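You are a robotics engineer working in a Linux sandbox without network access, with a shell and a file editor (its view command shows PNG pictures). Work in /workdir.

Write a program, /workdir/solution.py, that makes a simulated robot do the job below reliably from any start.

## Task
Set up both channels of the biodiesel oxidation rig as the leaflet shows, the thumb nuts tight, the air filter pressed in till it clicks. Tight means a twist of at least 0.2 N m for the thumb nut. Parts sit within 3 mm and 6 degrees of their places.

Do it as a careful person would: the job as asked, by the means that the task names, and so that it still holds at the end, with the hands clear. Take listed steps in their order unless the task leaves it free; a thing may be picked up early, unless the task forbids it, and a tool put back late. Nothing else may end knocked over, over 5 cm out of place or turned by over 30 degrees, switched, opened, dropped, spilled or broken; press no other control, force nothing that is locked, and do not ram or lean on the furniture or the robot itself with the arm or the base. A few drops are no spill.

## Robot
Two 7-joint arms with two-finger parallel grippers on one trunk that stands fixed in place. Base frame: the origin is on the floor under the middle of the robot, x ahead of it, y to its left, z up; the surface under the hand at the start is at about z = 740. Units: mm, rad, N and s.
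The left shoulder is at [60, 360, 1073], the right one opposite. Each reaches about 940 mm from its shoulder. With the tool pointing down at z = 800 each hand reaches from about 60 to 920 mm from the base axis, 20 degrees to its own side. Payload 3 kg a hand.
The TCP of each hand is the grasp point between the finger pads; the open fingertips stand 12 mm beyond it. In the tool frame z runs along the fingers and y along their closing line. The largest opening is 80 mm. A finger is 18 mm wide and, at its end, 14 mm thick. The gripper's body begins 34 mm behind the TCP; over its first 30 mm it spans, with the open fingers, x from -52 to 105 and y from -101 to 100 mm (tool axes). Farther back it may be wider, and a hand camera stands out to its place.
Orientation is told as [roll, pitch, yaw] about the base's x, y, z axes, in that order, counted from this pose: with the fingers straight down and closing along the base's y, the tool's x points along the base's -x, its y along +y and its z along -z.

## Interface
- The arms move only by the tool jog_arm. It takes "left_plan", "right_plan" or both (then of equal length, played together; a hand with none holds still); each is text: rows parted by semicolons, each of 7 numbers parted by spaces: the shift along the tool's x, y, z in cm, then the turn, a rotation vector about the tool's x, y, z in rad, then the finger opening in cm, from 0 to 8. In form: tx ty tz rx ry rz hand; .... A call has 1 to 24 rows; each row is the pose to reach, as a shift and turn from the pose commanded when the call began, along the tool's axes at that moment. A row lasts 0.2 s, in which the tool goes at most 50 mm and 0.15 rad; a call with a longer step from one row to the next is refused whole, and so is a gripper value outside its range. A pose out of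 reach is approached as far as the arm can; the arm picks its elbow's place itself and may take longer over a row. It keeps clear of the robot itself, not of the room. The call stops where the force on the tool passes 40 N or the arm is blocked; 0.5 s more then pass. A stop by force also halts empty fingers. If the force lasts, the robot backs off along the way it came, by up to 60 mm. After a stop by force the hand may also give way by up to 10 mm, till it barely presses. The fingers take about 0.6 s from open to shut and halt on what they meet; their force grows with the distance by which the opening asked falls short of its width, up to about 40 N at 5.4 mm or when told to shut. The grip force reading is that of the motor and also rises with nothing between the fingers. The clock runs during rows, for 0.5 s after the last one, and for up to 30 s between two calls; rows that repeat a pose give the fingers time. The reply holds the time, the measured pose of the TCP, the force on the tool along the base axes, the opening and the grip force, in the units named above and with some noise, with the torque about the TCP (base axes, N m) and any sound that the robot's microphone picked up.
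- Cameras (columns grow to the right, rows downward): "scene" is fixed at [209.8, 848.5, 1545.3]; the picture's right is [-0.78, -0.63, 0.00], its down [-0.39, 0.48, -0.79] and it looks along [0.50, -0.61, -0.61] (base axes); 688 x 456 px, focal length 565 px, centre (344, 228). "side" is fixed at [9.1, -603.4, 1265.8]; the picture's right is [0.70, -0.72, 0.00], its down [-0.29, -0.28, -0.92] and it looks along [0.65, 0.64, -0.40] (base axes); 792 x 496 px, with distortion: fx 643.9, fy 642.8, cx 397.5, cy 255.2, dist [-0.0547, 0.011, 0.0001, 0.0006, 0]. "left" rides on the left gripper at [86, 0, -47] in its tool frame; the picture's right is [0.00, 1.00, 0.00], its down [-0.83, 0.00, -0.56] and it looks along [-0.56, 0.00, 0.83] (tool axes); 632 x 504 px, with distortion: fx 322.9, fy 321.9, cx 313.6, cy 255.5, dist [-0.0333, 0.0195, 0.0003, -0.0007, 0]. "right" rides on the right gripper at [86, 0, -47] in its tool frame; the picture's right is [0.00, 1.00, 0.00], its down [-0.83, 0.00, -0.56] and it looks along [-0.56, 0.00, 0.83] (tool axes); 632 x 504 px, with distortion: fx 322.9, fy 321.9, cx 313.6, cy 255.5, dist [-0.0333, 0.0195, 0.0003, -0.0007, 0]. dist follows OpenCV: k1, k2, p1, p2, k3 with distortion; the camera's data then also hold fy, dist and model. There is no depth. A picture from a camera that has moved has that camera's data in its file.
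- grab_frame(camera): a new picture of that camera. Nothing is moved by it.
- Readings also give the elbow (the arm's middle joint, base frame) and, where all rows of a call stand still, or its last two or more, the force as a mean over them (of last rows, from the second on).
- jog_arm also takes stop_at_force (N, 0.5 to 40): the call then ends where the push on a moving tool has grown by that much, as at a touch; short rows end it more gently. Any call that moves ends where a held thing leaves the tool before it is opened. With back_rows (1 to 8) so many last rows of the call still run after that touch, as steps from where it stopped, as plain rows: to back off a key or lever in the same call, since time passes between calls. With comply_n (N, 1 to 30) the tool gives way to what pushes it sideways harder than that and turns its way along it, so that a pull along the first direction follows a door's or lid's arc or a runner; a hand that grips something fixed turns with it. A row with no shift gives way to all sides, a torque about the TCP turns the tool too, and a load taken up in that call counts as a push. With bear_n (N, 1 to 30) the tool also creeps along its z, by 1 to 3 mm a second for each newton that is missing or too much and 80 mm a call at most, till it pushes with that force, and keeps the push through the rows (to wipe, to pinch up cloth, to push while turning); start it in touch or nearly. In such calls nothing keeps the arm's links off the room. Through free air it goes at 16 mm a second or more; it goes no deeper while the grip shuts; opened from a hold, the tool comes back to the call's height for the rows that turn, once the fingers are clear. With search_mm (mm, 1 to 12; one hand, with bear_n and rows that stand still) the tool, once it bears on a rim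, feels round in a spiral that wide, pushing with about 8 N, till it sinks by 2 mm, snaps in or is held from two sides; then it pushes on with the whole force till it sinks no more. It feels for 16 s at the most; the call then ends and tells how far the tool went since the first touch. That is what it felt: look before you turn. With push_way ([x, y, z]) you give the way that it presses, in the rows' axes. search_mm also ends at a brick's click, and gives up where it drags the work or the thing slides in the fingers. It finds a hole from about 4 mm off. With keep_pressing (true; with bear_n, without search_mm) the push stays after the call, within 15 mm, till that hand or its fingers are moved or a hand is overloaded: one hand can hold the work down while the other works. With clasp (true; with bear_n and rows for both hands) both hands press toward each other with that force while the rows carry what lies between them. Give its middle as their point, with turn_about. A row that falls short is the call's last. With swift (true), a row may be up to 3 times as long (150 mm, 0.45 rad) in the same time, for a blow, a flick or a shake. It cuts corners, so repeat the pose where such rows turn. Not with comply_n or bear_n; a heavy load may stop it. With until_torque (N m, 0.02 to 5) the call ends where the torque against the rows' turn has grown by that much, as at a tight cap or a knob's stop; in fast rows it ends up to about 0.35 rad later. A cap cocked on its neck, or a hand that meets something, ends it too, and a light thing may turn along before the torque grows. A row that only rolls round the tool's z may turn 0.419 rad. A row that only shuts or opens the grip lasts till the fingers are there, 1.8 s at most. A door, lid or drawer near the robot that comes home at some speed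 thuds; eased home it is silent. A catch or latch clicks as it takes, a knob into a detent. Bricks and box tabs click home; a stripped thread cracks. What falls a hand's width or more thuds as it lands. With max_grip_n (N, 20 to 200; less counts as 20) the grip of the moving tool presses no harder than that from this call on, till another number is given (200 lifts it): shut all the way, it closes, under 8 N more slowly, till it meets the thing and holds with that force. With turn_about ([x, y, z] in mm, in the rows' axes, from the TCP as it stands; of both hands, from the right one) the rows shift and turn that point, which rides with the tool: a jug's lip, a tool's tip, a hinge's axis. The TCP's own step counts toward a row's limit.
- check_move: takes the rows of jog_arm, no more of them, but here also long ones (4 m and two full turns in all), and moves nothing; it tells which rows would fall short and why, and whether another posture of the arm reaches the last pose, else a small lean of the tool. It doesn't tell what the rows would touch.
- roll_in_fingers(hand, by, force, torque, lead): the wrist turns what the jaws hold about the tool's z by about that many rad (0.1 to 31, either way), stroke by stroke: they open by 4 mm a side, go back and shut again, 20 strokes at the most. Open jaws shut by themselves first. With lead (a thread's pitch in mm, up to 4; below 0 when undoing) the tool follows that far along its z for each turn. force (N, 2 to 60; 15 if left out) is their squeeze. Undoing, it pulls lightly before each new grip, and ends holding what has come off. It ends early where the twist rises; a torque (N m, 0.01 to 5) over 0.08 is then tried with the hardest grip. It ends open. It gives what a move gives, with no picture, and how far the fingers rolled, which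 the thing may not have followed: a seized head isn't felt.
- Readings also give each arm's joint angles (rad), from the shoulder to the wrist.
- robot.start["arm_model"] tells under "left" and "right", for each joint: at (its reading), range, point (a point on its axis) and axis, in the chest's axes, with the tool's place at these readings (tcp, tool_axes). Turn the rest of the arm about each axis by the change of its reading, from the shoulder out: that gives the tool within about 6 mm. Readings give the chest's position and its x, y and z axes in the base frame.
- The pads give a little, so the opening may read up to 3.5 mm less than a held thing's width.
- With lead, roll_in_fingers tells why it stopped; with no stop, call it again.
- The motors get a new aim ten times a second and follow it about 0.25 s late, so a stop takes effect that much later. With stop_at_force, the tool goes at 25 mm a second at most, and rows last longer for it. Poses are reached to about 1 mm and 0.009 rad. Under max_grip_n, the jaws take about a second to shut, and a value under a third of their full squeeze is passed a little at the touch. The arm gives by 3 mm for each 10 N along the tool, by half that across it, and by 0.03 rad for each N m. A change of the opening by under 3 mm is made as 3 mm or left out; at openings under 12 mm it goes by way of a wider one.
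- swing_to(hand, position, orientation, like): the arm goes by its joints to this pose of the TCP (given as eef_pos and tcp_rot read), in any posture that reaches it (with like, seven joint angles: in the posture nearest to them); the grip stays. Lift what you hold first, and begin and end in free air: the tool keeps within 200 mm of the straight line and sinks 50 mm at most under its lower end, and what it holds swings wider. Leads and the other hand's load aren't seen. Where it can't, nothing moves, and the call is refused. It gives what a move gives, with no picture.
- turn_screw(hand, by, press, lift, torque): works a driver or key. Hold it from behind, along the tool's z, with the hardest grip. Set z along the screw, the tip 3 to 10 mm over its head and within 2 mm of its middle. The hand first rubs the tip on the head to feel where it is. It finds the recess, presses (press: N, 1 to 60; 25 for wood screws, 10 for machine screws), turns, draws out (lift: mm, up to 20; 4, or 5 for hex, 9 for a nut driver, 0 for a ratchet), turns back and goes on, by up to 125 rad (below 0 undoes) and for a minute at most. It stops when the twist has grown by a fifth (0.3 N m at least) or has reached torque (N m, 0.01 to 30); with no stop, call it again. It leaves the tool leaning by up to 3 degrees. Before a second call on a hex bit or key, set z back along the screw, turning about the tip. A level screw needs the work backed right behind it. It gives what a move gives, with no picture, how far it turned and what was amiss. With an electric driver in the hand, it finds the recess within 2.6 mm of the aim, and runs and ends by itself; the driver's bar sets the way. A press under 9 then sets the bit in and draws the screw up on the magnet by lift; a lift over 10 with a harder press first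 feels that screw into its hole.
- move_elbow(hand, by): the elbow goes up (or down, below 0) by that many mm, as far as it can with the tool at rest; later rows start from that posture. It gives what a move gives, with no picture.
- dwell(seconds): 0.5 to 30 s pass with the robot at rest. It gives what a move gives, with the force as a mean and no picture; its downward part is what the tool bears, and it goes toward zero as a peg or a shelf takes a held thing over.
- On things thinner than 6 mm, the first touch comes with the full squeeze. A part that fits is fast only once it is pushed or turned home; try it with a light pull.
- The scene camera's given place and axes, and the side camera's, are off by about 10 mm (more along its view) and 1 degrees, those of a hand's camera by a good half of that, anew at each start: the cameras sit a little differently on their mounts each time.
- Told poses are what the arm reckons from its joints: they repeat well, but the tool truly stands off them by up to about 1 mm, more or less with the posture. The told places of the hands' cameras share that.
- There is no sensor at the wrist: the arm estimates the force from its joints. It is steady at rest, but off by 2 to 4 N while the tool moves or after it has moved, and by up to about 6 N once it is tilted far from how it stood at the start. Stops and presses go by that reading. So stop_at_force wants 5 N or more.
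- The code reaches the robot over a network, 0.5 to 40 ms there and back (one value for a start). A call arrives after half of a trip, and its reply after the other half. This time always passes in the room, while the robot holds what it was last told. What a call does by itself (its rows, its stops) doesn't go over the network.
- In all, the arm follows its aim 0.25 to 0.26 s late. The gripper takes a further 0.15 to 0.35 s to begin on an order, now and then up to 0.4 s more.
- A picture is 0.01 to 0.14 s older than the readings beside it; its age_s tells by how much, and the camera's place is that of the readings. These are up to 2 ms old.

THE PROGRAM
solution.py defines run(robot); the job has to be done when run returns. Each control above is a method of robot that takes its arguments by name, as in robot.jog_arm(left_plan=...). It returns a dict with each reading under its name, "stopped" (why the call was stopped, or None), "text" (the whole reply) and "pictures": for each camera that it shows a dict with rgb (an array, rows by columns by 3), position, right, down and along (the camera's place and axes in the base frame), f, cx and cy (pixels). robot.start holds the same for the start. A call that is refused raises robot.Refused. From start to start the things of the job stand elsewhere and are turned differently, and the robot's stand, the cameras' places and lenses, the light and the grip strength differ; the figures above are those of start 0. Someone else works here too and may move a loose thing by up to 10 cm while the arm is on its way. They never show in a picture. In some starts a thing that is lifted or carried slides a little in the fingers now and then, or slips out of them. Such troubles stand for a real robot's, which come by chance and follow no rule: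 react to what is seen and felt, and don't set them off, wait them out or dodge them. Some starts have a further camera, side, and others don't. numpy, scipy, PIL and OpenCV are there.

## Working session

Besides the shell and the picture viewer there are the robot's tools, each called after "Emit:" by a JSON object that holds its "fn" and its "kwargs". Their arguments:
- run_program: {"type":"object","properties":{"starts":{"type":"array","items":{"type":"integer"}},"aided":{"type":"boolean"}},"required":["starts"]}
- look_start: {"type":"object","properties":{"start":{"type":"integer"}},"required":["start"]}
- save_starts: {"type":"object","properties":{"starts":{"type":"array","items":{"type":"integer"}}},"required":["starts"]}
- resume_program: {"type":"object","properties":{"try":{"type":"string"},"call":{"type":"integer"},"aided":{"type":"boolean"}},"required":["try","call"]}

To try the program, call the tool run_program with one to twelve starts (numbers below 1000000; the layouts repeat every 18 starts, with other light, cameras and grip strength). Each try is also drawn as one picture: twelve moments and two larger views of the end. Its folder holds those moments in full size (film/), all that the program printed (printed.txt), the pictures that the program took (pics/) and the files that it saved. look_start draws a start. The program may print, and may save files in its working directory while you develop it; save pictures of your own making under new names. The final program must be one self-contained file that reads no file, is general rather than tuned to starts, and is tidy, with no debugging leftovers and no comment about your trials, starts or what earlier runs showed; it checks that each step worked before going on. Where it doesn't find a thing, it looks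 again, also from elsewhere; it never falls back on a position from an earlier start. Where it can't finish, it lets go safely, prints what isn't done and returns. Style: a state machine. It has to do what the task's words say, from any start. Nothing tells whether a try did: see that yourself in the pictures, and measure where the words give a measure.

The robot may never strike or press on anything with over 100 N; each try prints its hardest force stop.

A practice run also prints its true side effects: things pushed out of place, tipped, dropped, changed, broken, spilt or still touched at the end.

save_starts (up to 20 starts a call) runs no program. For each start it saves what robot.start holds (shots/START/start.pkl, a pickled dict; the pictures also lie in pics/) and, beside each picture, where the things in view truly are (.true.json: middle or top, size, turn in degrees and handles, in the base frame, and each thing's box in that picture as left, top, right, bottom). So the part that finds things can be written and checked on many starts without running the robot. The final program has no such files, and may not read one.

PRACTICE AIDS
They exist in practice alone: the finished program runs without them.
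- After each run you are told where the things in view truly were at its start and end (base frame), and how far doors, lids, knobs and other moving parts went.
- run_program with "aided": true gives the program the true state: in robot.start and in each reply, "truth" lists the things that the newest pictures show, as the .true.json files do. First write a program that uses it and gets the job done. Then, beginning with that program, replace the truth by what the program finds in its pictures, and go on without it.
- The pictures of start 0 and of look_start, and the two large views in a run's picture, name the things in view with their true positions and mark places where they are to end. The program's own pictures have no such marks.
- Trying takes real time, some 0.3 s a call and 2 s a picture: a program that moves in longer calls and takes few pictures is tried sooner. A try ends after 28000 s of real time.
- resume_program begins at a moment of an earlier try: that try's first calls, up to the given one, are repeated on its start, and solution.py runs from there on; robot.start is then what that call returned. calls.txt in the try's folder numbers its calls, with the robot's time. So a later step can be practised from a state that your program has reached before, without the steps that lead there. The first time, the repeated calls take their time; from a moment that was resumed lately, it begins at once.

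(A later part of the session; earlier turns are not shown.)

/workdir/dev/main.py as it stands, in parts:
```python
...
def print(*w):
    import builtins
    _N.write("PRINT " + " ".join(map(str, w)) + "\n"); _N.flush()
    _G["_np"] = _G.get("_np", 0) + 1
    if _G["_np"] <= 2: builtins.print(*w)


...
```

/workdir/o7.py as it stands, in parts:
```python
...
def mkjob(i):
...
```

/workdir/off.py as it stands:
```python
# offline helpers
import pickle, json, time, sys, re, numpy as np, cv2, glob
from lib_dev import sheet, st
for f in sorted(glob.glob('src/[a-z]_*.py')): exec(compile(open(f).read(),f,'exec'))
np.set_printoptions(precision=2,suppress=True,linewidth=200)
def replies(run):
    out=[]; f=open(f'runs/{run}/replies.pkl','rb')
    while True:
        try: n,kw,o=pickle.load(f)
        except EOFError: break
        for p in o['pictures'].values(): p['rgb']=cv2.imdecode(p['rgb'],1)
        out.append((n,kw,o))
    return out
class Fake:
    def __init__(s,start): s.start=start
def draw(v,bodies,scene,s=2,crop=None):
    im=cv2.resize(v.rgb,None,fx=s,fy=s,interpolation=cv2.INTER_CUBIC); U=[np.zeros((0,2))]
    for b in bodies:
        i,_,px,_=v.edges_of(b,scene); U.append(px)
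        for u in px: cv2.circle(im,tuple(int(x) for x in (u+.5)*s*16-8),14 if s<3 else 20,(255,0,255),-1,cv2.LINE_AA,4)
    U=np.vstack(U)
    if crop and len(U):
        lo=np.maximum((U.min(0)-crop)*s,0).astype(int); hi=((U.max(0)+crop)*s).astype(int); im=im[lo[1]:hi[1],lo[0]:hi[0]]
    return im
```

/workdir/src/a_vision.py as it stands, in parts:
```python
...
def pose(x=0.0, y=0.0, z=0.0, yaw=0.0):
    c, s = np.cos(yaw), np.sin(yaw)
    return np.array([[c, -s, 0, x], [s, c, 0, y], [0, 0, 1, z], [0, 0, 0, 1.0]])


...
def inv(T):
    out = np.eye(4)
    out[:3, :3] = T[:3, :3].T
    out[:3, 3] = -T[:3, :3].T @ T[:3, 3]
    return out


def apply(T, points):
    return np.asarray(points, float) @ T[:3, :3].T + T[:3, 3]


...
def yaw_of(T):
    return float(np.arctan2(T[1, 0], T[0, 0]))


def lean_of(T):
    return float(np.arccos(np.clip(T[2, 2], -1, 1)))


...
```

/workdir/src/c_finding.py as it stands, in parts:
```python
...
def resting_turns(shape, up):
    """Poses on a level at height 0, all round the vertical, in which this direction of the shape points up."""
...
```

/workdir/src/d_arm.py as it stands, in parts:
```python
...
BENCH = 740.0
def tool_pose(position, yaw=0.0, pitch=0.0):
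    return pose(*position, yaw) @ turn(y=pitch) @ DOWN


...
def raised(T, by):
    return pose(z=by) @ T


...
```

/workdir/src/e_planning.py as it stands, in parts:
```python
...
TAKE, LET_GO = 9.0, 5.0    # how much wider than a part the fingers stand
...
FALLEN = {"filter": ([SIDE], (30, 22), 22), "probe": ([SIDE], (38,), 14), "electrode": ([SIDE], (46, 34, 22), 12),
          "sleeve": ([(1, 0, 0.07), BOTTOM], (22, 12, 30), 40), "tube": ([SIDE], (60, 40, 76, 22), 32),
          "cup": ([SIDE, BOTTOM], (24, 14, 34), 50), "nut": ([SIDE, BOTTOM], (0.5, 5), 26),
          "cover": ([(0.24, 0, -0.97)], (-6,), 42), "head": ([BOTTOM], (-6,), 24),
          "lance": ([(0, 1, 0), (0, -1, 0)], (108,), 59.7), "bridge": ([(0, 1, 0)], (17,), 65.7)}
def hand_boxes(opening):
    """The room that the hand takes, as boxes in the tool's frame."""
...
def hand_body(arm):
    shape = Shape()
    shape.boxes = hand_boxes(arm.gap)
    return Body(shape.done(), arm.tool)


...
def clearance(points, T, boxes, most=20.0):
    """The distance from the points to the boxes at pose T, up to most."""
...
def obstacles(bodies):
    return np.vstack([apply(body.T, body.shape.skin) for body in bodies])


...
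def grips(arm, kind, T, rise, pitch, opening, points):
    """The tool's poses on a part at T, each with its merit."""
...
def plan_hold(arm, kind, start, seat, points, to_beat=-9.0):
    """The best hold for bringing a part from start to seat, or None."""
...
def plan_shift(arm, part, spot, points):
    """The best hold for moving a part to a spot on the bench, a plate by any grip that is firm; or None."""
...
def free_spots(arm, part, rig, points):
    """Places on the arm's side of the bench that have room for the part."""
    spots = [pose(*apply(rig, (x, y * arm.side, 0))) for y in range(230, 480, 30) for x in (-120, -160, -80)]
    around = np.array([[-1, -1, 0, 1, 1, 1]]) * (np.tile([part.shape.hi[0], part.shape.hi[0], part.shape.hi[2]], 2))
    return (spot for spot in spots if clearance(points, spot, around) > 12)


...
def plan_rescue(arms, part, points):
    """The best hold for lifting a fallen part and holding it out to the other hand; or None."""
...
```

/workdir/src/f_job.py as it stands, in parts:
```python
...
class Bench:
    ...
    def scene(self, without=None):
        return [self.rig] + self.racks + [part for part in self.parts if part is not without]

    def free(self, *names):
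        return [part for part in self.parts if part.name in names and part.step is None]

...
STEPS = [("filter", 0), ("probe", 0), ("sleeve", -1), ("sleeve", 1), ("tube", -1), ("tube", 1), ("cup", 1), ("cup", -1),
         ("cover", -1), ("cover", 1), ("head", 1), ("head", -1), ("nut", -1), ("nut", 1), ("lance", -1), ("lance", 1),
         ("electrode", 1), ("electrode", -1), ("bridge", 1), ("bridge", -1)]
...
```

```bash
cd /workdir && sed -n 1,135p src/a_vision.py
```

```text
import sys  # dev
from dataclasses import dataclass
from functools import cached_property
from itertools import product

import cv2
import numpy as np
from scipy.optimize import least_squares
from scipy.spatial.transform import Rotation

UP = np.array([0.0, 0.0, 1.0])

# Hue (degrees), its tolerance, and the least and most saturation.
COLOURS = {"red": (0, 12, 0.25, 1.01), "orange": (21, 9, 0.35, 1.01), "yellow": (40, 10, 0.35, 1.01),
           "green": (139, 14, 0.24, 1.01), "glass": (162, 24, 0.045, 0.3), "sky": (202, 10, 0.2, 1.01),
           "blue": (221, 10, 0.33, 1.01)}


# ---------------------------------------------------------------- poses (4 x 4, mm)

def pose(x=0.0, y=0.0, z=0.0, yaw=0.0):
    c, s = np.cos(yaw), np.sin(yaw)
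    return np.array([[c, -s, 0, x], [s, c, 0, y], [0, 0, 1, z], [0, 0, 0, 1.0]])


def twist(v):
    """The pose made of a shift and a rotation vector."""
    T = np.eye(4)
    T[:3, 3] = v[:3]
    T[:3, :3] = cv2.Rodrigues(np.array(v[3:], float))[0]
    return T


def untwist(T):
    return np.r_[T[:3, 3], Rotation.from_matrix(T[:3, :3]).as_rotvec()]


def turn(x=0.0, y=0.0, z=0.0):
    return twist([0, 0, 0, x, y, z])


def inv(T):
    out = np.eye(4)
    out[:3, :3] = T[:3, :3].T
    out[:3, 3] = -T[:3, :3].T @ T[:3, 3]
    return out


def apply(T, points):
    return np.asarray(points, float) @ T[:3, :3].T + T[:3, 3]


def unit(v):
    return v / (np.linalg.norm(v, axis=-1, keepdims=True) + 1e-12)


def yaw_of(T):
    return float(np.arctan2(T[1, 0], T[0, 0]))


def lean_of(T):
    return float(np.arccos(np.clip(T[2, 2], -1, 1)))


def wrap(a):
    return (a + np.pi) % (2 * np.pi) - np.pi


# ---------------------------------------------------------------- shapes

class Shape:
    """A rigid thing as a camera sees it: sampled edges, and the solids that hide edges.

    An edge's sign is +1 where its outer side is the brighter one, -1 where it is the
    darker one and 0 where either may be.
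    """

    def __init__(self, clear=False):
        self.clear = clear
        self.edges = []
        self.cylinders = []
        self.boxes = []
        self.colour, self.spots = None, np.zeros((0, 3))

    def paint(self, colour, spots):
        """Name the shape's colour, and points at which it shows from all sides."""
        self.colour, self.spots = colour, np.array(spots, float)

    def add(self, other, T):
        """Take in another shape, set upright at a multiple of a quarter turn."""
        s = other.samples
        self.edges.append((np.c_[apply(T, s[:, :3]), s[:, 3:6] @ T[:3, :3].T, s[:, 6:9] @ T[:3, :3].T, s[:, 9:]], ""))
        for x, y, z0, z1, r in () if other.clear else other.cylinders:
            self.cylinders.append((*apply(T, (x, y, z0)), z1 + T[2, 3], r))
        for box in other.boxes:
            self.boxes.append(np.sort(apply(T, box.reshape(2, 3)), axis=0).ravel())

    def edge(self, points, along, outward, sign=0, radius=0.0, tag=""):
        n = len(points)
        self.edges.append((np.c_[points, np.broadcast_to(along, (n, 3)), np.broadcast_to(outward, (n, 3)),
                                 np.full(n, radius), np.full(n, sign)], tag))

    def circle(self, x, y, z, r, sign=0, start=0.0, end=2 * np.pi, tag=""):
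        n = int(np.clip((end - start) * r / 2.0, 4 + 2 * (end - start), 48))
        a = start + (np.arange(n) + 0.5) / n * (end - start)
        out = np.c_[np.cos(a), np.sin(a), np.zeros(n)]
        self.edge(r * out + (x, y, z), np.cross(UP, out), out, sign, tag=tag)

    def line(self, a, b, outward=(0, 0, 0), sign=0, radius=0.0, tag=""):
        a, b = np.array(a, float), np.array(b, float)
        n = int(np.clip(np.linalg.norm(b - a) / 2.0, 3, 22))
        self.edge(a + np.outer((np.arange(n) + 0.5) / n, b - a), unit(b - a), outward, sign, radius, tag)

    def rod(self, a, b, r, sign=0, tag=""):
        """The two outlines of a round bar."""
        self.line(a, b, sign=sign, radius=r, tag=tag)
        self.line(a, b, sign=sign, radius=-r, tag=tag)

    def cylinder(self, x, y, z0, z1, r, ends=(True, True), sign=0, tag=""):
        margin = min(1.5, (z1 - z0) / 4)
        self.rod((x, y, z0 + margin), (x, y, z1 - margin), r, sign, tag)
        for z, seen in zip((z0, z1), ends):
            if seen:
                self.circle(x, y, z, r, tag=tag)
        self.cylinders.append((x, y, z0, z1, r))

    def box(self, lo, hi, inset=2.0, foot=True, tag=""):
        lo, hi = np.array(lo, float), np.array(hi, float)
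        for axis in range(3):
            u, v = (axis + 1) % 3, (axis + 2) % 3
            for cu in (lo, hi):
                for cv in (lo, hi):
                    a, b = np.zeros(3), np.zeros(3)
                    a[u] = b[u] = cu[u]
                    a[v] = b[v] = cv[v]
```

```bash
cd /workdir && sed -n 135,445p src/a_vision.py
```

```text
                    a[v] = b[v] = cv[v]
                    a[axis], b[axis] = lo[axis] + inset, hi[axis] - inset
                    if foot or max(a[2], b[2]) > lo[2]:
                        self.line(a, b, tag=tag)
        self.boxes.append(np.r_[lo, hi])

    def done(self):
        self.samples = np.vstack([e for e, _ in self.edges]) if self.edges else np.zeros((0, 11))
        self.group = np.repeat(np.arange(len(self.edges)), [len(e) for e, _ in self.edges])
        self.tags = np.array([tag for _, tag in self.edges], str)[self.group]
        self.cylinders = np.array(self.cylinders, float).reshape(-1, 5)
        self.boxes = np.array(self.boxes, float).reshape(-1, 6)
        x, y, z0, z1, r = self.cylinders.T
        corners = np.vstack([self.samples[:, :3], self.boxes.reshape(-1, 3), np.c_[x - r, y - r, z0], np.c_[x + r, y + r, z1]])
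        self.lo, self.hi = corners.min(0), corners.max(0)
        self.bounds = np.r_[self.lo, self.hi][None]
        self.girth = min(self.hi[:2] - self.lo[:2]) / 2
        self.middle, self.radius = (self.lo + self.hi) / 2, np.linalg.norm(self.hi - self.lo) / 2
        return self

    @cached_property
    def skin(self):
        """Points a few mm apart on the solids' surfaces."""
        def marks(a, b, step=5.0):
            return np.linspace(a, b, int(np.ceil((b - a) / step)) + 1)

        points = []
        for box in self.boxes:
            p = np.stack(np.meshgrid(*map(marks, box[:3], box[3:])), -1).reshape(-1, 3)
            points.append(p[((p == box[:3]) | (p == box[3:])).any(1)])
        for x, y, z0, z1, r in self.cylinders:
            for radius, z in [(r, z) for z in marks(z0, z1, 8)] + [(q, z1) for q in marks(0, r, 7)[:-1]]:
                a = marks(0, 2 * np.pi, 3.5 / max(radius, 2))[1:]
                points.append(np.c_[x + radius * np.cos(a), y + radius * np.sin(a), np.full(len(a), z)])
        return np.vstack(points)

    def outline(self, eye):
        """Edge points, their directions and their outer sides, seen from eye."""
        s = self.samples
        side = unit(np.cross(s[:, 3:6], s[:, :3] - eye))
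        radius = s[:, 9:10]
        outward = np.where(radius != 0, side * np.sign(radius), s[:, 6:9])
        return s[:, :3] + side * radius, s[:, 3:6], outward

    def contains(self, points):
        x, y, z0, z1, r = self.cylinders.T[:, :, None]
        in_cylinders = (np.hypot(points[:, 0] - x, points[:, 1] - y) < r) & (points[:, 2] > z0) & (points[:, 2] < z1)
        in_boxes = ((points > self.boxes[:, None, :3]) & (points < self.boxes[:, None, 3:])).all(-1)
        return in_cylinders.any(0) | in_boxes.any(0)

    def hides(self, points, eye, grow):
        """Which points this shape, grown by so much, hides from eye."""
        d = eye - points
        d = np.where(np.abs(d) < 1e-9, 1e-9, d)

        def crossed(lo, hi):
            t0, t1 = (lo - grow - points) / d, (hi + grow - points) / d
            near, far = np.minimum(t0, t1).max(-1), np.maximum(t0, t1).min(-1)
            return (near < far) & (far > 0) & (near < 1)

        hidden = crossed(self.lo, self.hi)
        if not hidden.any():
            return hidden
        points, d = points[hidden], d[hidden]
        x, y, z0, z1, r = self.cylinders.T[:, :, None]
        px, py = points[:, 0] - x, points[:, 1] - y
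        a = d[:, 0] ** 2 + d[:, 1] ** 2
        b = px * d[:, 0] + py * d[:, 1]
        disc = b * b - a * (px * px + py * py - (r + grow) ** 2)
        root = np.sqrt(np.maximum(disc, 0))
        t0, t1 = (z0 - grow - points[:, 2]) / d[:, 2], (z1 + grow - points[:, 2]) / d[:, 2]
        near = np.maximum((-b - root) / a, np.minimum(t0, t1))
        far = np.minimum((-b + root) / a, np.maximum(t0, t1))
        hidden[hidden] = (((disc > 0) & (near < far) & (far > 0) & (near < 1)).any(0)
                          | crossed(self.boxes[:, None, :3], self.boxes[:, None, 3:]).any(0))
        return hidden


class Body:
    """A shape at a pose."""

    def __init__(self, shape, T):
        self.shape, self.T = shape, T

    @property
    def middle(self):
        return self.T[:3, :3] @ self.shape.middle + self.T[:3, 3]


def finger_shape(gap):
    """The gripper in its tool frame, as far as it hides things."""
    s = Shape()
    for side in (-1, 1):
        for x, y0, y1, z0, z1 in ((10, -1, 16, -9, 13), (11, 4, 22, -20, -5), (12, 2, 28, -40, -16)):
            ys = sorted((side * (gap / 2 + y0), side * (gap / 2 + y1)))
            s.boxes.append((-x, ys[0], z0, x, ys[1], z1))
    s.boxes.append((-20, -101, -100, 20, 101, -34))
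    return s.done()


# ---------------------------------------------------------------- pictures

class View:
    """A picture, with the pose that its camera had and the hand as it stood in the camera's frame."""

    def __init__(self, picture, T, hand):
        self.T, self.hand = T, hand
        self.rgb = np.asarray(picture["rgb"])
        self.image = cv2.GaussianBlur(self.rgb.astype(np.float32), (0, 0), 0.6)
        self.f = np.array([picture["f"], picture.get("fy", picture["f"])], float)
        self.c = np.array([picture["cx"], picture["cy"]], float)
        self.dist = np.array(picture.get("dist", np.zeros(5)), float)
        self.size = np.array(self.rgb.shape[1::-1])
        self.fields, self.masks = {}, {}

    @property
    def eye(self):
        return self.T[:3, 3]

    def lens(self, q):
        """Pixels of points that are given in the camera's frame."""
        z = np.maximum(q[..., 2], 1.0)
        x, y = np.clip(q[..., 0] / z, -2, 2), np.clip(q[..., 1] / z, -2, 2)
        k1, k2, p1, p2, k3 = self.dist
        r = x * x + y * y
        s = 1 + r * (k1 + r * (k2 + r * k3))
        return np.stack([x * s + 2 * p1 * x * y + p2 * (r + 2 * x * x),
                         y * s + p1 * (r + 2 * y * y) + 2 * p2 * x * y], -1) * self.f + self.c

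    def project(self, points):
        return self.lens(apply(inv(self.T), points))

    def rays(self, pixels):
        K = np.array([[self.f[0], 0, self.c[0]], [0, self.f[1], self.c[1]], [0, 0, 1]])
        xy = cv2.undistortPoints(np.array(pixels, float).reshape(-1, 1, 2), K, self.dist).reshape(-1, 2)
        return unit(np.c_[xy, np.ones(len(xy))] @ self.T[:3, :3].T)

    def on_level(self, pixels, z):
        d = self.rays(pixels)
        return self.eye + d * ((z - self.eye[2]) / np.minimum(d[:, 2], -1e-3))[:, None]

    def inside(self, pixels, margin=4):
        return ((pixels > margin) & (pixels < self.size - 1 - margin)).all(-1)

    def sample(self, pixels, image=None):
        image = self.image if image is None else image
        pixels = np.asarray(pixels, np.float32)
        flat = pixels.reshape(-1, 2)
        rows = -(-len(flat) // 512)
        flat = np.resize(flat, (rows, 512, 2))
        out = cv2.remap(image, flat, None, cv2.INTER_LINEAR, borderMode=cv2.BORDER_REPLICATE)
        count = int(np.prod(pixels.shape[:-1]))
        return out.reshape((-1,) + image.shape[2:])[:count].reshape(pixels.shape[:-1] + image.shape[2:])

    def sees(self, points, scene, own=None, through_glass=True):
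        """Which points lie in the picture with nothing of the scene in front of them."""
        seen = self.inside(self.project(points)) & ((points - self.eye) @ self.T[:3, 2] > 15)
        if not seen.any():
            return seen
        hand = Body(self.hand.shape, self.T @ self.hand.T)
        screens = [(hand, 0.7)] + [(b, -0.35) for b in scene if b is not own] + ([(own, -0.25)] if own else [])
        middles = np.array([body.middle for body, _ in screens]) - self.eye
        along = np.maximum(unit(points[seen] - self.eye) @ middles.T, 0).max(0)
        misses = np.sqrt(np.maximum((middles ** 2).sum(1) - along ** 2, 0))
        for (body, grow), miss in zip(screens, misses):
            if miss < body.shape.radius and not (body.shape.clear and through_glass) and seen.any():
                back = inv(body.T)
                seen[seen] = ~body.shape.hides(apply(back, points[seen]), apply(back, self.eye), grow)
        return seen

    def edges_of(self, body, scene):
        """The body's visible edge samples: numbers, points (its own frame), pixels, normals."""
        points, along, outward = body.shape.outline(apply(inv(body.T), self.eye))
        index = np.flatnonzero(self.sees(apply(body.T, points), scene, body))
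        points, along, outward = points[index], along[index], outward[index]
        M = inv(self.T) @ body.T
        pixels = self.lens(apply(M, points))
        step = self.lens(apply(M, points + 0.2 * along)) - pixels
        normals = unit(step)[:, ::-1] * (1, -1)
        side = ((self.lens(apply(M, points + 0.2 * outward)) - pixels) * normals).sum(1)
        normals[side < 0] *= -1
        scale = 0.2 * self.f[0] / np.maximum(apply(M, points)[:, 2], 1)
        keep = np.linalg.norm(step, axis=1) > 0.25 * scale
        return index[keep], points[keep], pixels[keep], normals[keep]

    def field(self, scale):
        """Edges of about that many pixels' width, as strength times (cos, sin) of twice their direction."""
        if scale not in self.fields:
            image = cv2.GaussianBlur(self.image, (0, 0), 0.75 * scale)
            gx, gy = (cv2.Sobel(image, cv2.CV_32F, *d) * scale / 5 for d in ((1, 0), (0, 1)))
            light = 3 * (image.mean(2) + 20)
            doubled = np.dstack([(gx * gx - gy * gy).sum(2), 2 * (gx * gy).sum(2)]) / light[..., None]
            strength = np.linalg.norm(doubled, axis=2, keepdims=True)
            self.fields[scale] = doubled / (strength + 0.12)
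        return self.fields[scale]

    def mask(self, colour):
        """Where the picture has this colour, once the grey of the room is made neutral."""
        if not self.masks:
            image = cv2.GaussianBlur(self.image, (0, 0), 0.9)
            pixels, cast = image[::4, ::4].reshape(-1, 3), np.ones(3)
            for tolerance in (0.3, 0.1, 0.06):
                q = pixels / cast
                grey = pixels[(np.ptp(q, axis=1) < tolerance * q.max(1)) & (q.max(1) > 50) & (q.max(1) < 235)]
                if len(grey):
                    cast = np.median(grey / grey.mean(1, keepdims=True), axis=0)
            hue, sat, value = cv2.split(cv2.cvtColor((image / cast).astype(np.float32), cv2.COLOR_RGB2HSV))
            for name, (middle, width, least, most) in COLOURS.items():
                near = np.abs((hue - middle + 180) % 360 - 180) < width
                self.masks[name] = near & (sat > least) & (sat < most) & (value > 25)
            around = cv2.resize(cv2.medianBlur(value[::4, ::4].clip(0, 255).astype(np.uint8), 51), tuple(self.size))
            self.masks["black"] = (value < 0.78 * around) & (sat * value < 22)
        return self.masks[colour].astype(np.float32)

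    def contrast(self, pixels, normals, signs, offsets):
        """Strength of an edge across each normal, at each of the offsets along it."""
        along = normals[:, None, ::-1] * (1, -1)
        line = pixels[:, None] + normals[:, None] * offsets[None, :, None]
        across = 0.75 * normals[:, None]
        outer = sum(self.sample(line + across + k * along) for k in (-1.2, 0, 1.2)) / 3
        inner = sum(self.sample(line - across + k * along) for k in (-1.2, 0, 1.2)) / 3
        step = outer - inner
        strength = np.linalg.norm(step, axis=2) / np.sqrt(3 * ((outer + inner).mean(2) / 2 + 20))
        return np.where(step.sum(2) * signs[:, None] < 0, 0.15 * strength, strength)

    def nearest_edges(self, pixels, normals, signs, reach):
        """For each sample the offset of the likeliest edge within reach, and a weight for it."""
        offsets = np.arange(-reach - 0.5, reach + 0.75, 0.5)
        g = self.contrast(pixels, normals, signs, offsets)
        peak = (g[:, 1:-1] >= g[:, :-2]) & (g[:, 1:-1] > g[:, 2:])
        score = np.where(peak, np.sqrt(np.minimum(g[:, 1:-1], 3.0)), 0) * np.exp(-0.5 * (offsets[1:-1] / (0.8 * reach)) ** 2)
        k = score.argmax(1) + 1
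        rows = np.arange(len(k))
        a, b, c = g[rows, k - 1], g[rows, k], g[rows, k + 1]
        found = offsets[k] + 0.25 * (a - c) / np.minimum(a - 2 * b + c, -1e-6)
        weight = np.clip((b - 0.22) / 0.6, 0, 1) * (score.max(1) > 0)
        return np.where(weight > 0, found, 0), weight


# ---------------------------------------------------------------- fitting shapes to pictures

class Unknown:
    """A pose that a fit may change, with the spread (mm, rad) of its first guess on each axis.

    It moves bodies and views. The axes are those of the body's or the camera's own frame,
    or of the frame given in it; a spread of zero holds an axis fixed.
    """

    def __init__(self, movers, spread, frame=None):
        self.movers = list(movers)
        self.spread = np.array(spread, float)
        self.frame = np.eye(4) if frame is None else frame
        self.value = np.zeros(6)

    def change(self, step):
        self.value += step
        D = self.frame @ twist(step) @ inv(self.frame)
        for mover in self.movers:
            mover.T = mover.T @ D


def fit(views, bodies, unknowns, scene, reaches=(6, 4, 2.5, 2, 1.5, 1.5)):
    """Change the unknowns till the bodies' edges lie on the pictures' edges.

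    Returns for each body the share of its visible edge samples that met an edge, and their number.
    """
    n = 6 * len(unknowns)
    spread = np.concatenate([u.spread for u in unknowns]) if unknowns else np.zeros(0)
    free = spread > 0
    nudges = [twist(d) for d in np.diag([0.01] * 3 + [1e-4] * 3)]
    for reach in reaches:
        rows, gaps, weights = [], [], []
        met, seen = np.zeros(len(bodies)), np.zeros(len(bodies))
        for view in views:
            for b, body in enumerate(bodies):
                index, points, pixels, normals = view.edges_of(body, scene)
                if not len(index):
                    continue
                gap, weight = view.nearest_edges(pixels, normals, body.shape.samples[index, 10], reach)
                met[b] += ((np.abs(gap) < 1.1) * np.minimum(3 * weight, 1)).sum()
                seen[b] += len(index)
                M = inv(view.T) @ body.T
                J = np.zeros((len(index), n))
                for k, u in enumerate(unknowns):
                    moves_view = any(m is view for m in u.movers)
                    if moves_view or any(m is body for m in u.movers):
                        for axis in np.flatnonzero(u.spread):
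                            D = u.frame @ nudges[axis] @ inv(u.frame)
                            moved = view.lens(apply(inv(D) @ M if moves_view else M @ D, points))
                            J[:, 6 * k + axis] = ((moved - pixels) * normals).sum(1) / (0.01 if axis < 3 else 1e-4)
                rows.append(J[:, free])
                gaps.append(gap)
                weights.append(weight)
        if not rows or not free.any():
            break
        J, gap, weight = np.vstack(rows), np.concatenate(gaps), np.concatenate(weights)
        value = np.concatenate([u.value for u in unknowns])[free]
        prior = 6.0 / spread[free] ** 2
        step = np.zeros(free.sum())
        for scale in (reach, 0.5 * reach, 0.35 * reach, 0.35 * reach):
            w = weight / (1 + ((gap - J @ step) / scale) ** 2) ** 1.5
            step = np.linalg.solve((J * w[:, None]).T @ J + np.diag(prior), J.T @ (w * gap) - prior * value)
        full = np.zeros(n)
        full[free] = step
        for k, u in enumerate(unknowns):
            u.change(full[6 * k:6 * k + 6])
    return met / np.maximum(seen, 1), seen
```

```bash
cd /workdir && cat > o17.py <<'EOF'
from o7 import *
def case(name,side,gside,up=None):
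    idx=STEPS.index((name,side)); job=mkjob(3); b=job.bench
    for n,s in STEPS[:idx]:
        p=sorted(b.free(n),key=lambda q:-s*q.T[1,3])[0]; p.T=b.seat(n,s); p.step=job.todo.pop(0)
    part=job.part=sorted(b.free(name),key=lambda q:-side*q.T[1,3])[0]
    up=up or FALLEN[name][0][0]; turns=resting_turns(part.shape,up)
    part.T=pose(600,420*gside,BENCH)@turns[3]
    giver=job.arms[gside]; h=plan_rescue([giver],part,obstacles(b.scene(part)))
    if not h: print(name,'no rescue'); return
    held=inv(h.take)@part.T
    meeting = apply(b.rig.T, (-150, 0, 245)) * (1, 0, 1)
    tilt = min(np.arccos(np.clip(-held[2, 2],-1,1)), np.pi / 2)
    tool=tool_pose(meeting, -giver.side * np.pi / 2, -tilt)
    giver.told=giver.aim=tool; giver.gap=h.width; part.T=tool@held; taker=job.arms[-giver.side]
    pts=obstacles(b.scene(part)+[hand_body(giver)]); k=part.kind
    seat=raised(b.seat(name,side),k.short)
    G=grips(taker,k,part.T,0,0,k.width+TAKE,pts); P=grips(taker,k,seat,0,0,k.width+LET_GO,pts)
    cl=max(clearance(pts,t,hand_boxes(k.width+TAKE),7) for _,t in G)
    print(name,side,giver.name,up,'grip at',apply(inv(part.T),tool[:3,3]).round(1),'lean %.2f take %.1f (clr %.1f) put %.1f'%(lean_of(part.T),max(g[0] for g in G),cl,max(g[0] for g in P)))
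for name,side in STEPS:
    if side<0: continue
    for up in FALLEN[name][0]:
        for g in (1,-1): case(name,side,g,up)
EOF
python3 o17.py
```

```text
filter 0 left (1, 0, 0) grip at [ 6.6 -0.1 31.3] lean 0.00 take 9.7 (clr 7.0) put -1.0
filter 0 right (1, 0, 0) grip at [ 2.9 -0.  30. ] lean 0.00 take 10.0 (clr 7.0) put 9.8
probe no rescue
probe 0 right (1, 0, 0) grip at [ 7.  -0.1 38. ] lean 0.00 take 5.0 (clr 2.0) put 9.7
sleeve 1 left (1, 0, 0.07) grip at [ 0.  0. 30.] lean 0.00 take 7.3 (clr 4.5) put -1.0
sleeve 1 right (1, 0, 0.07) grip at [ 0.  0. 22.] lean 0.00 take 9.8 (clr 7.0) put 5.8
sleeve 1 left (0, 0, -1) grip at [ 0.  0. 12.] lean 1.57 take 10.0 (clr 7.0) put -1.0
sleeve 1 right (0, 0, -1) grip at [ 0.  0. 22.] lean 1.57 take 10.0 (clr 7.0) put 5.8
tube 1 left (1, 0, 0) grip at [ 1.1 -0.  76.5] lean 0.00 take -1.0 (clr 1.4) put -1.0
tube 1 right (1, 0, 0) grip at [-0.  0. 60.] lean 0.00 take 10.0 (clr 7.0) put 9.9
cup 1 left (1, 0, 0) grip at [-0.  0. 24.] lean 0.00 take 10.0 (clr 7.0) put -1.0
cup 1 right (1, 0, 0) grip at [-0.  0. 24.] lean 0.00 take 10.0 (clr 7.0) put 9.8
cup 1 left (0, 0, -1) grip at [ 0.  0. 24.] lean 1.57 take 10.0 (clr 7.0) put -1.0
cup 1 right (0, 0, -1) grip at [ 0.  0. 24.] lean 1.57 take 10.0 (clr 7.0) put 9.8
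cover 1 left (0.24, 0, -0.97) grip at [ 0.  0. -6.] lean 1.57 take 10.0 (clr 7.0) put -1.0
cover 1 right (0.24, 0, -0.97) grip at [ 0.  0. -6.] lean 1.57 take 9.8 (clr 7.0) put 7.3
head 1 left (0, 0, -1) grip at [ 0.  0. -6.] lean 1.57 take 9.9 (clr 7.0) put -1.0
head 1 right (0, 0, -1) grip at [ 0.  0. -6.] lean 1.57 take 9.8 (clr 7.0) put 6.7
nut 1 left (1, 0, 0) grip at [ 0.9 -0.   0.5] lean 0.00 take -1.0 (clr 0.0) put -1.0
nut 1 right (1, 0, 0) grip at [ 0.9 -0.   0.5] lean 0.00 take -1.0 (clr 0.0) put 7.8
nut 1 left (0, 0, -1) grip at [0.  0.  0.5] lean 1.57 take 9.8 (clr 7.0) put -1.0
nut 1 right (0, 0, -1) grip at [0.  0.  0.5] lean 1.57 take 9.8 (clr 7.0) put 7.8
lance 1 left (0, 1, 0) grip at [ 25.    7.7 108. ] lean 0.00 take 9.8 (clr 7.0) put -1.0
lance 1 right (0, 1, 0) grip at [ 25.    7.7 108. ] lean 0.00 take 9.8 (clr 7.0) put 9.9
lance 1 left (0, -1, 0) grip at [ 25.   -7.7 108. ] lean 0.00 take 9.8 (clr 7.0) put -1.0
lance 1 right (0, -1, 0) grip at [ 25.   -7.7 108. ] lean 0.00 take 9.8 (clr 7.0) put 9.9
electrode 1 left (1, 0, 0) grip at [ 4.9 -0.1 46. ] lean 0.00 take 10.0 (clr 7.0) put -1.0
electrode 1 right (1, 0, 0) grip at [ 4.9 -0.1 46. ] lean 0.00 take 10.0 (clr 7.0) put 9.7
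bridge 1 left (0, 1, 0) grip at [ 0.   7.7 17. ] lean 0.00 take 9.8 (clr 7.0) put -1.0
bridge 1 right (0, 1, 0) grip at [ 0.   7.7 17. ] lean 0.00 take 9.8 (clr 7.0) put 9.6
```

```bash
cd /workdir && cat > o18.py <<'EOF'
from o7 import *
def case(name,side,gside,up=None,lay=3,k=3):
    idx=STEPS.index((name,side)); job=mkjob(lay); b=job.bench
    for n,s in STEPS[:idx]:
        p=sorted(b.free(n),key=lambda q:-s*q.T[1,3])[0]; p.T=b.seat(n,s); p.step=job.todo.pop(0)
    part=job.part=sorted(b.free(name),key=lambda q:-side*q.T[1,3])[0]
    up=up or FALLEN[name][0][0]; turns=resting_turns(part.shape,up)
    part.T=pose(600,480*gside,BENCH)@turns[k]
    giver=job.arms[gside]; h=plan_rescue([giver],part,obstacles(b.scene(part)))
    held=inv(h.take)@part.T
    meeting = apply(b.rig.T, (-150, 0, 245)) * (1, 0, 1)
    tilt = min(np.arccos(np.clip(-held[2, 2],-1,1)), np.pi / 2)
    tool=tool_pose(meeting, -giver.side * np.pi / 2, -tilt)
    giver.told=giver.aim=tool; giver.gap=h.width; part.T=tool@held; taker=job.arms[-giver.side]
    pts=obstacles(b.scene(part)+[hand_body(giver)]); kd=part.kind
    seat=raised(b.seat(name,side),kd.short)
    print(name,side,giver.name)
    G=grips(taker,kd,part.T,0,0,kd.width+TAKE,pts); P=grips(taker,kd,seat,0,0,kd.width+LET_GO,pts)
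    if kd.facings: print(np.array([[g[0] for g in G],[g[0] for g in P]]))
    for spot in list(free_spots(taker,part,b.rig.T,pts))[:4]:
        spot=spot@pose(yaw=yaw_of(seat))
        print(spot[:3,3],[bool(plan_hold(o,kd,spot,seat,pts)) for o in job.arms.values()],bool(plan_shift(taker,part,spot,pts)))
case('head',1,1);case('head',-1,-1);case('cup',-1,-1,(0,0,-1));case('sleeve',-1,1)
# which arm can seat what, from an easy hold
for idx,(name,side) in enumerate(STEPS):
    job=mkjob(3); b=job.bench
    for n,s in STEPS[:idx]:
        p=sorted(b.free(n),key=lambda q:-s*q.T[1,3])[0]; p.T=b.seat(n,s); p.step=job.todo.pop(0)
    part=job.part=sorted(b.free(name),key=lambda q:-side*q.T[1,3])[0]; kd=part.kind
    seat=raised(b.seat(name,side),kd.short); pts=obstacles(b.scene(part)); out=[]
    for arm in job.arms.values():
        for pitch in (0,-.16,.16,-.32,.32,-.4,.4):
            m=max(g[0] for g in grips(arm,kd,seat,0,pitch,kd.width+LET_GO,pts))
            if m>0: out.append('%s p%.2f m%.1f'%(arm.name,pitch,m)); break
    print(name,side,out)
EOF
python3 o18.py
```

```text
head 1 left
[[ 9.9   9.86  9.93  9.83  9.6  -1.   -1.    8.99 -1.    8.66]
 [-1.   -1.   -1.   -1.   -1.   -1.   -1.   -1.   -1.   -1.  ]]
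[ 605. -180.  740.] [False, False] True
[ 565. -180.  740.] [False, False] True
[ 645. -180.  740.] [False, False] True
[ 605. -210.  740.] [False, False] True
head -1 right
[[-1.   -1.   -1.   -1.    9.01  9.75  9.79  9.72  9.83  9.31]
 [-1.   -1.   -1.   -1.   -1.   -1.   -1.   -1.   -1.   -1.  ]]
[605. 280. 740.] [False, False] True
[565. 280. 740.] [False, False] True
[645. 280. 740.] [False, False] True
[605. 310. 740.] [False, False] True
cup -1 right
[645. 340. 740.] [False, False] True
[605. 370. 740.] [False, False] True
[565. 370. 740.] [False, False] True
[645. 370. 740.] [False, False] True
sleeve -1 left
[ 565. -270.  740.] [False, False] True
[ 565. -300.  740.] [False, False] True
[ 565. -330.  740.] [False, False] True
[ 565. -360.  740.] [False, False] True
filter 0 ['left p0.00 m9.8', 'right p0.16 m2.7']
probe 0 ['left p0.00 m9.9', 'right p0.00 m9.8']
sleeve -1 ['left p0.00 m5.5', 'right p0.00 m5.8']
sleeve 1 ['left p0.00 m5.8']
tube -1 ['left p0.00 m9.9', 'right p0.00 m9.9']
tube 1 ['left p0.00 m9.9', 'right p-0.16 m9.9']
cup 1 ['left p0.00 m9.8', 'right p-0.32 m4.6']
cup -1 ['left p0.00 m8.6', 'right p0.00 m9.9']
cover -1 ['left p0.00 m6.9', 'right p0.00 m7.4']
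cover 1 ['left p0.00 m7.3', 'right p-0.32 m5.4']
head 1 ['left p0.00 m6.7', 'right p-0.16 m6.3']
head -1 ['left p0.00 m6.6', 'right p0.00 m6.7']
nut -1 ['left p0.00 m7.8', 'right p0.00 m7.8']
nut 1 ['left p0.00 m7.8', 'right p-0.16 m4.7']
lance -1 ['left p0.00 m8.9', 'right p-0.16 m9.9']
lance 1 ['left p0.00 m9.9', 'right p-0.32 m9.8']
electrode 1 ['left p0.00 m9.7', 'right p-0.32 m6.3']
electrode -1 ['left p-0.16 m9.4', 'right p0.00 m9.7']
bridge 1 ['left p0.00 m9.6', 'right p-0.32 m8.5']
bridge -1 ['left p0.00 m9.7', 'right p0.00 m9.7']
```

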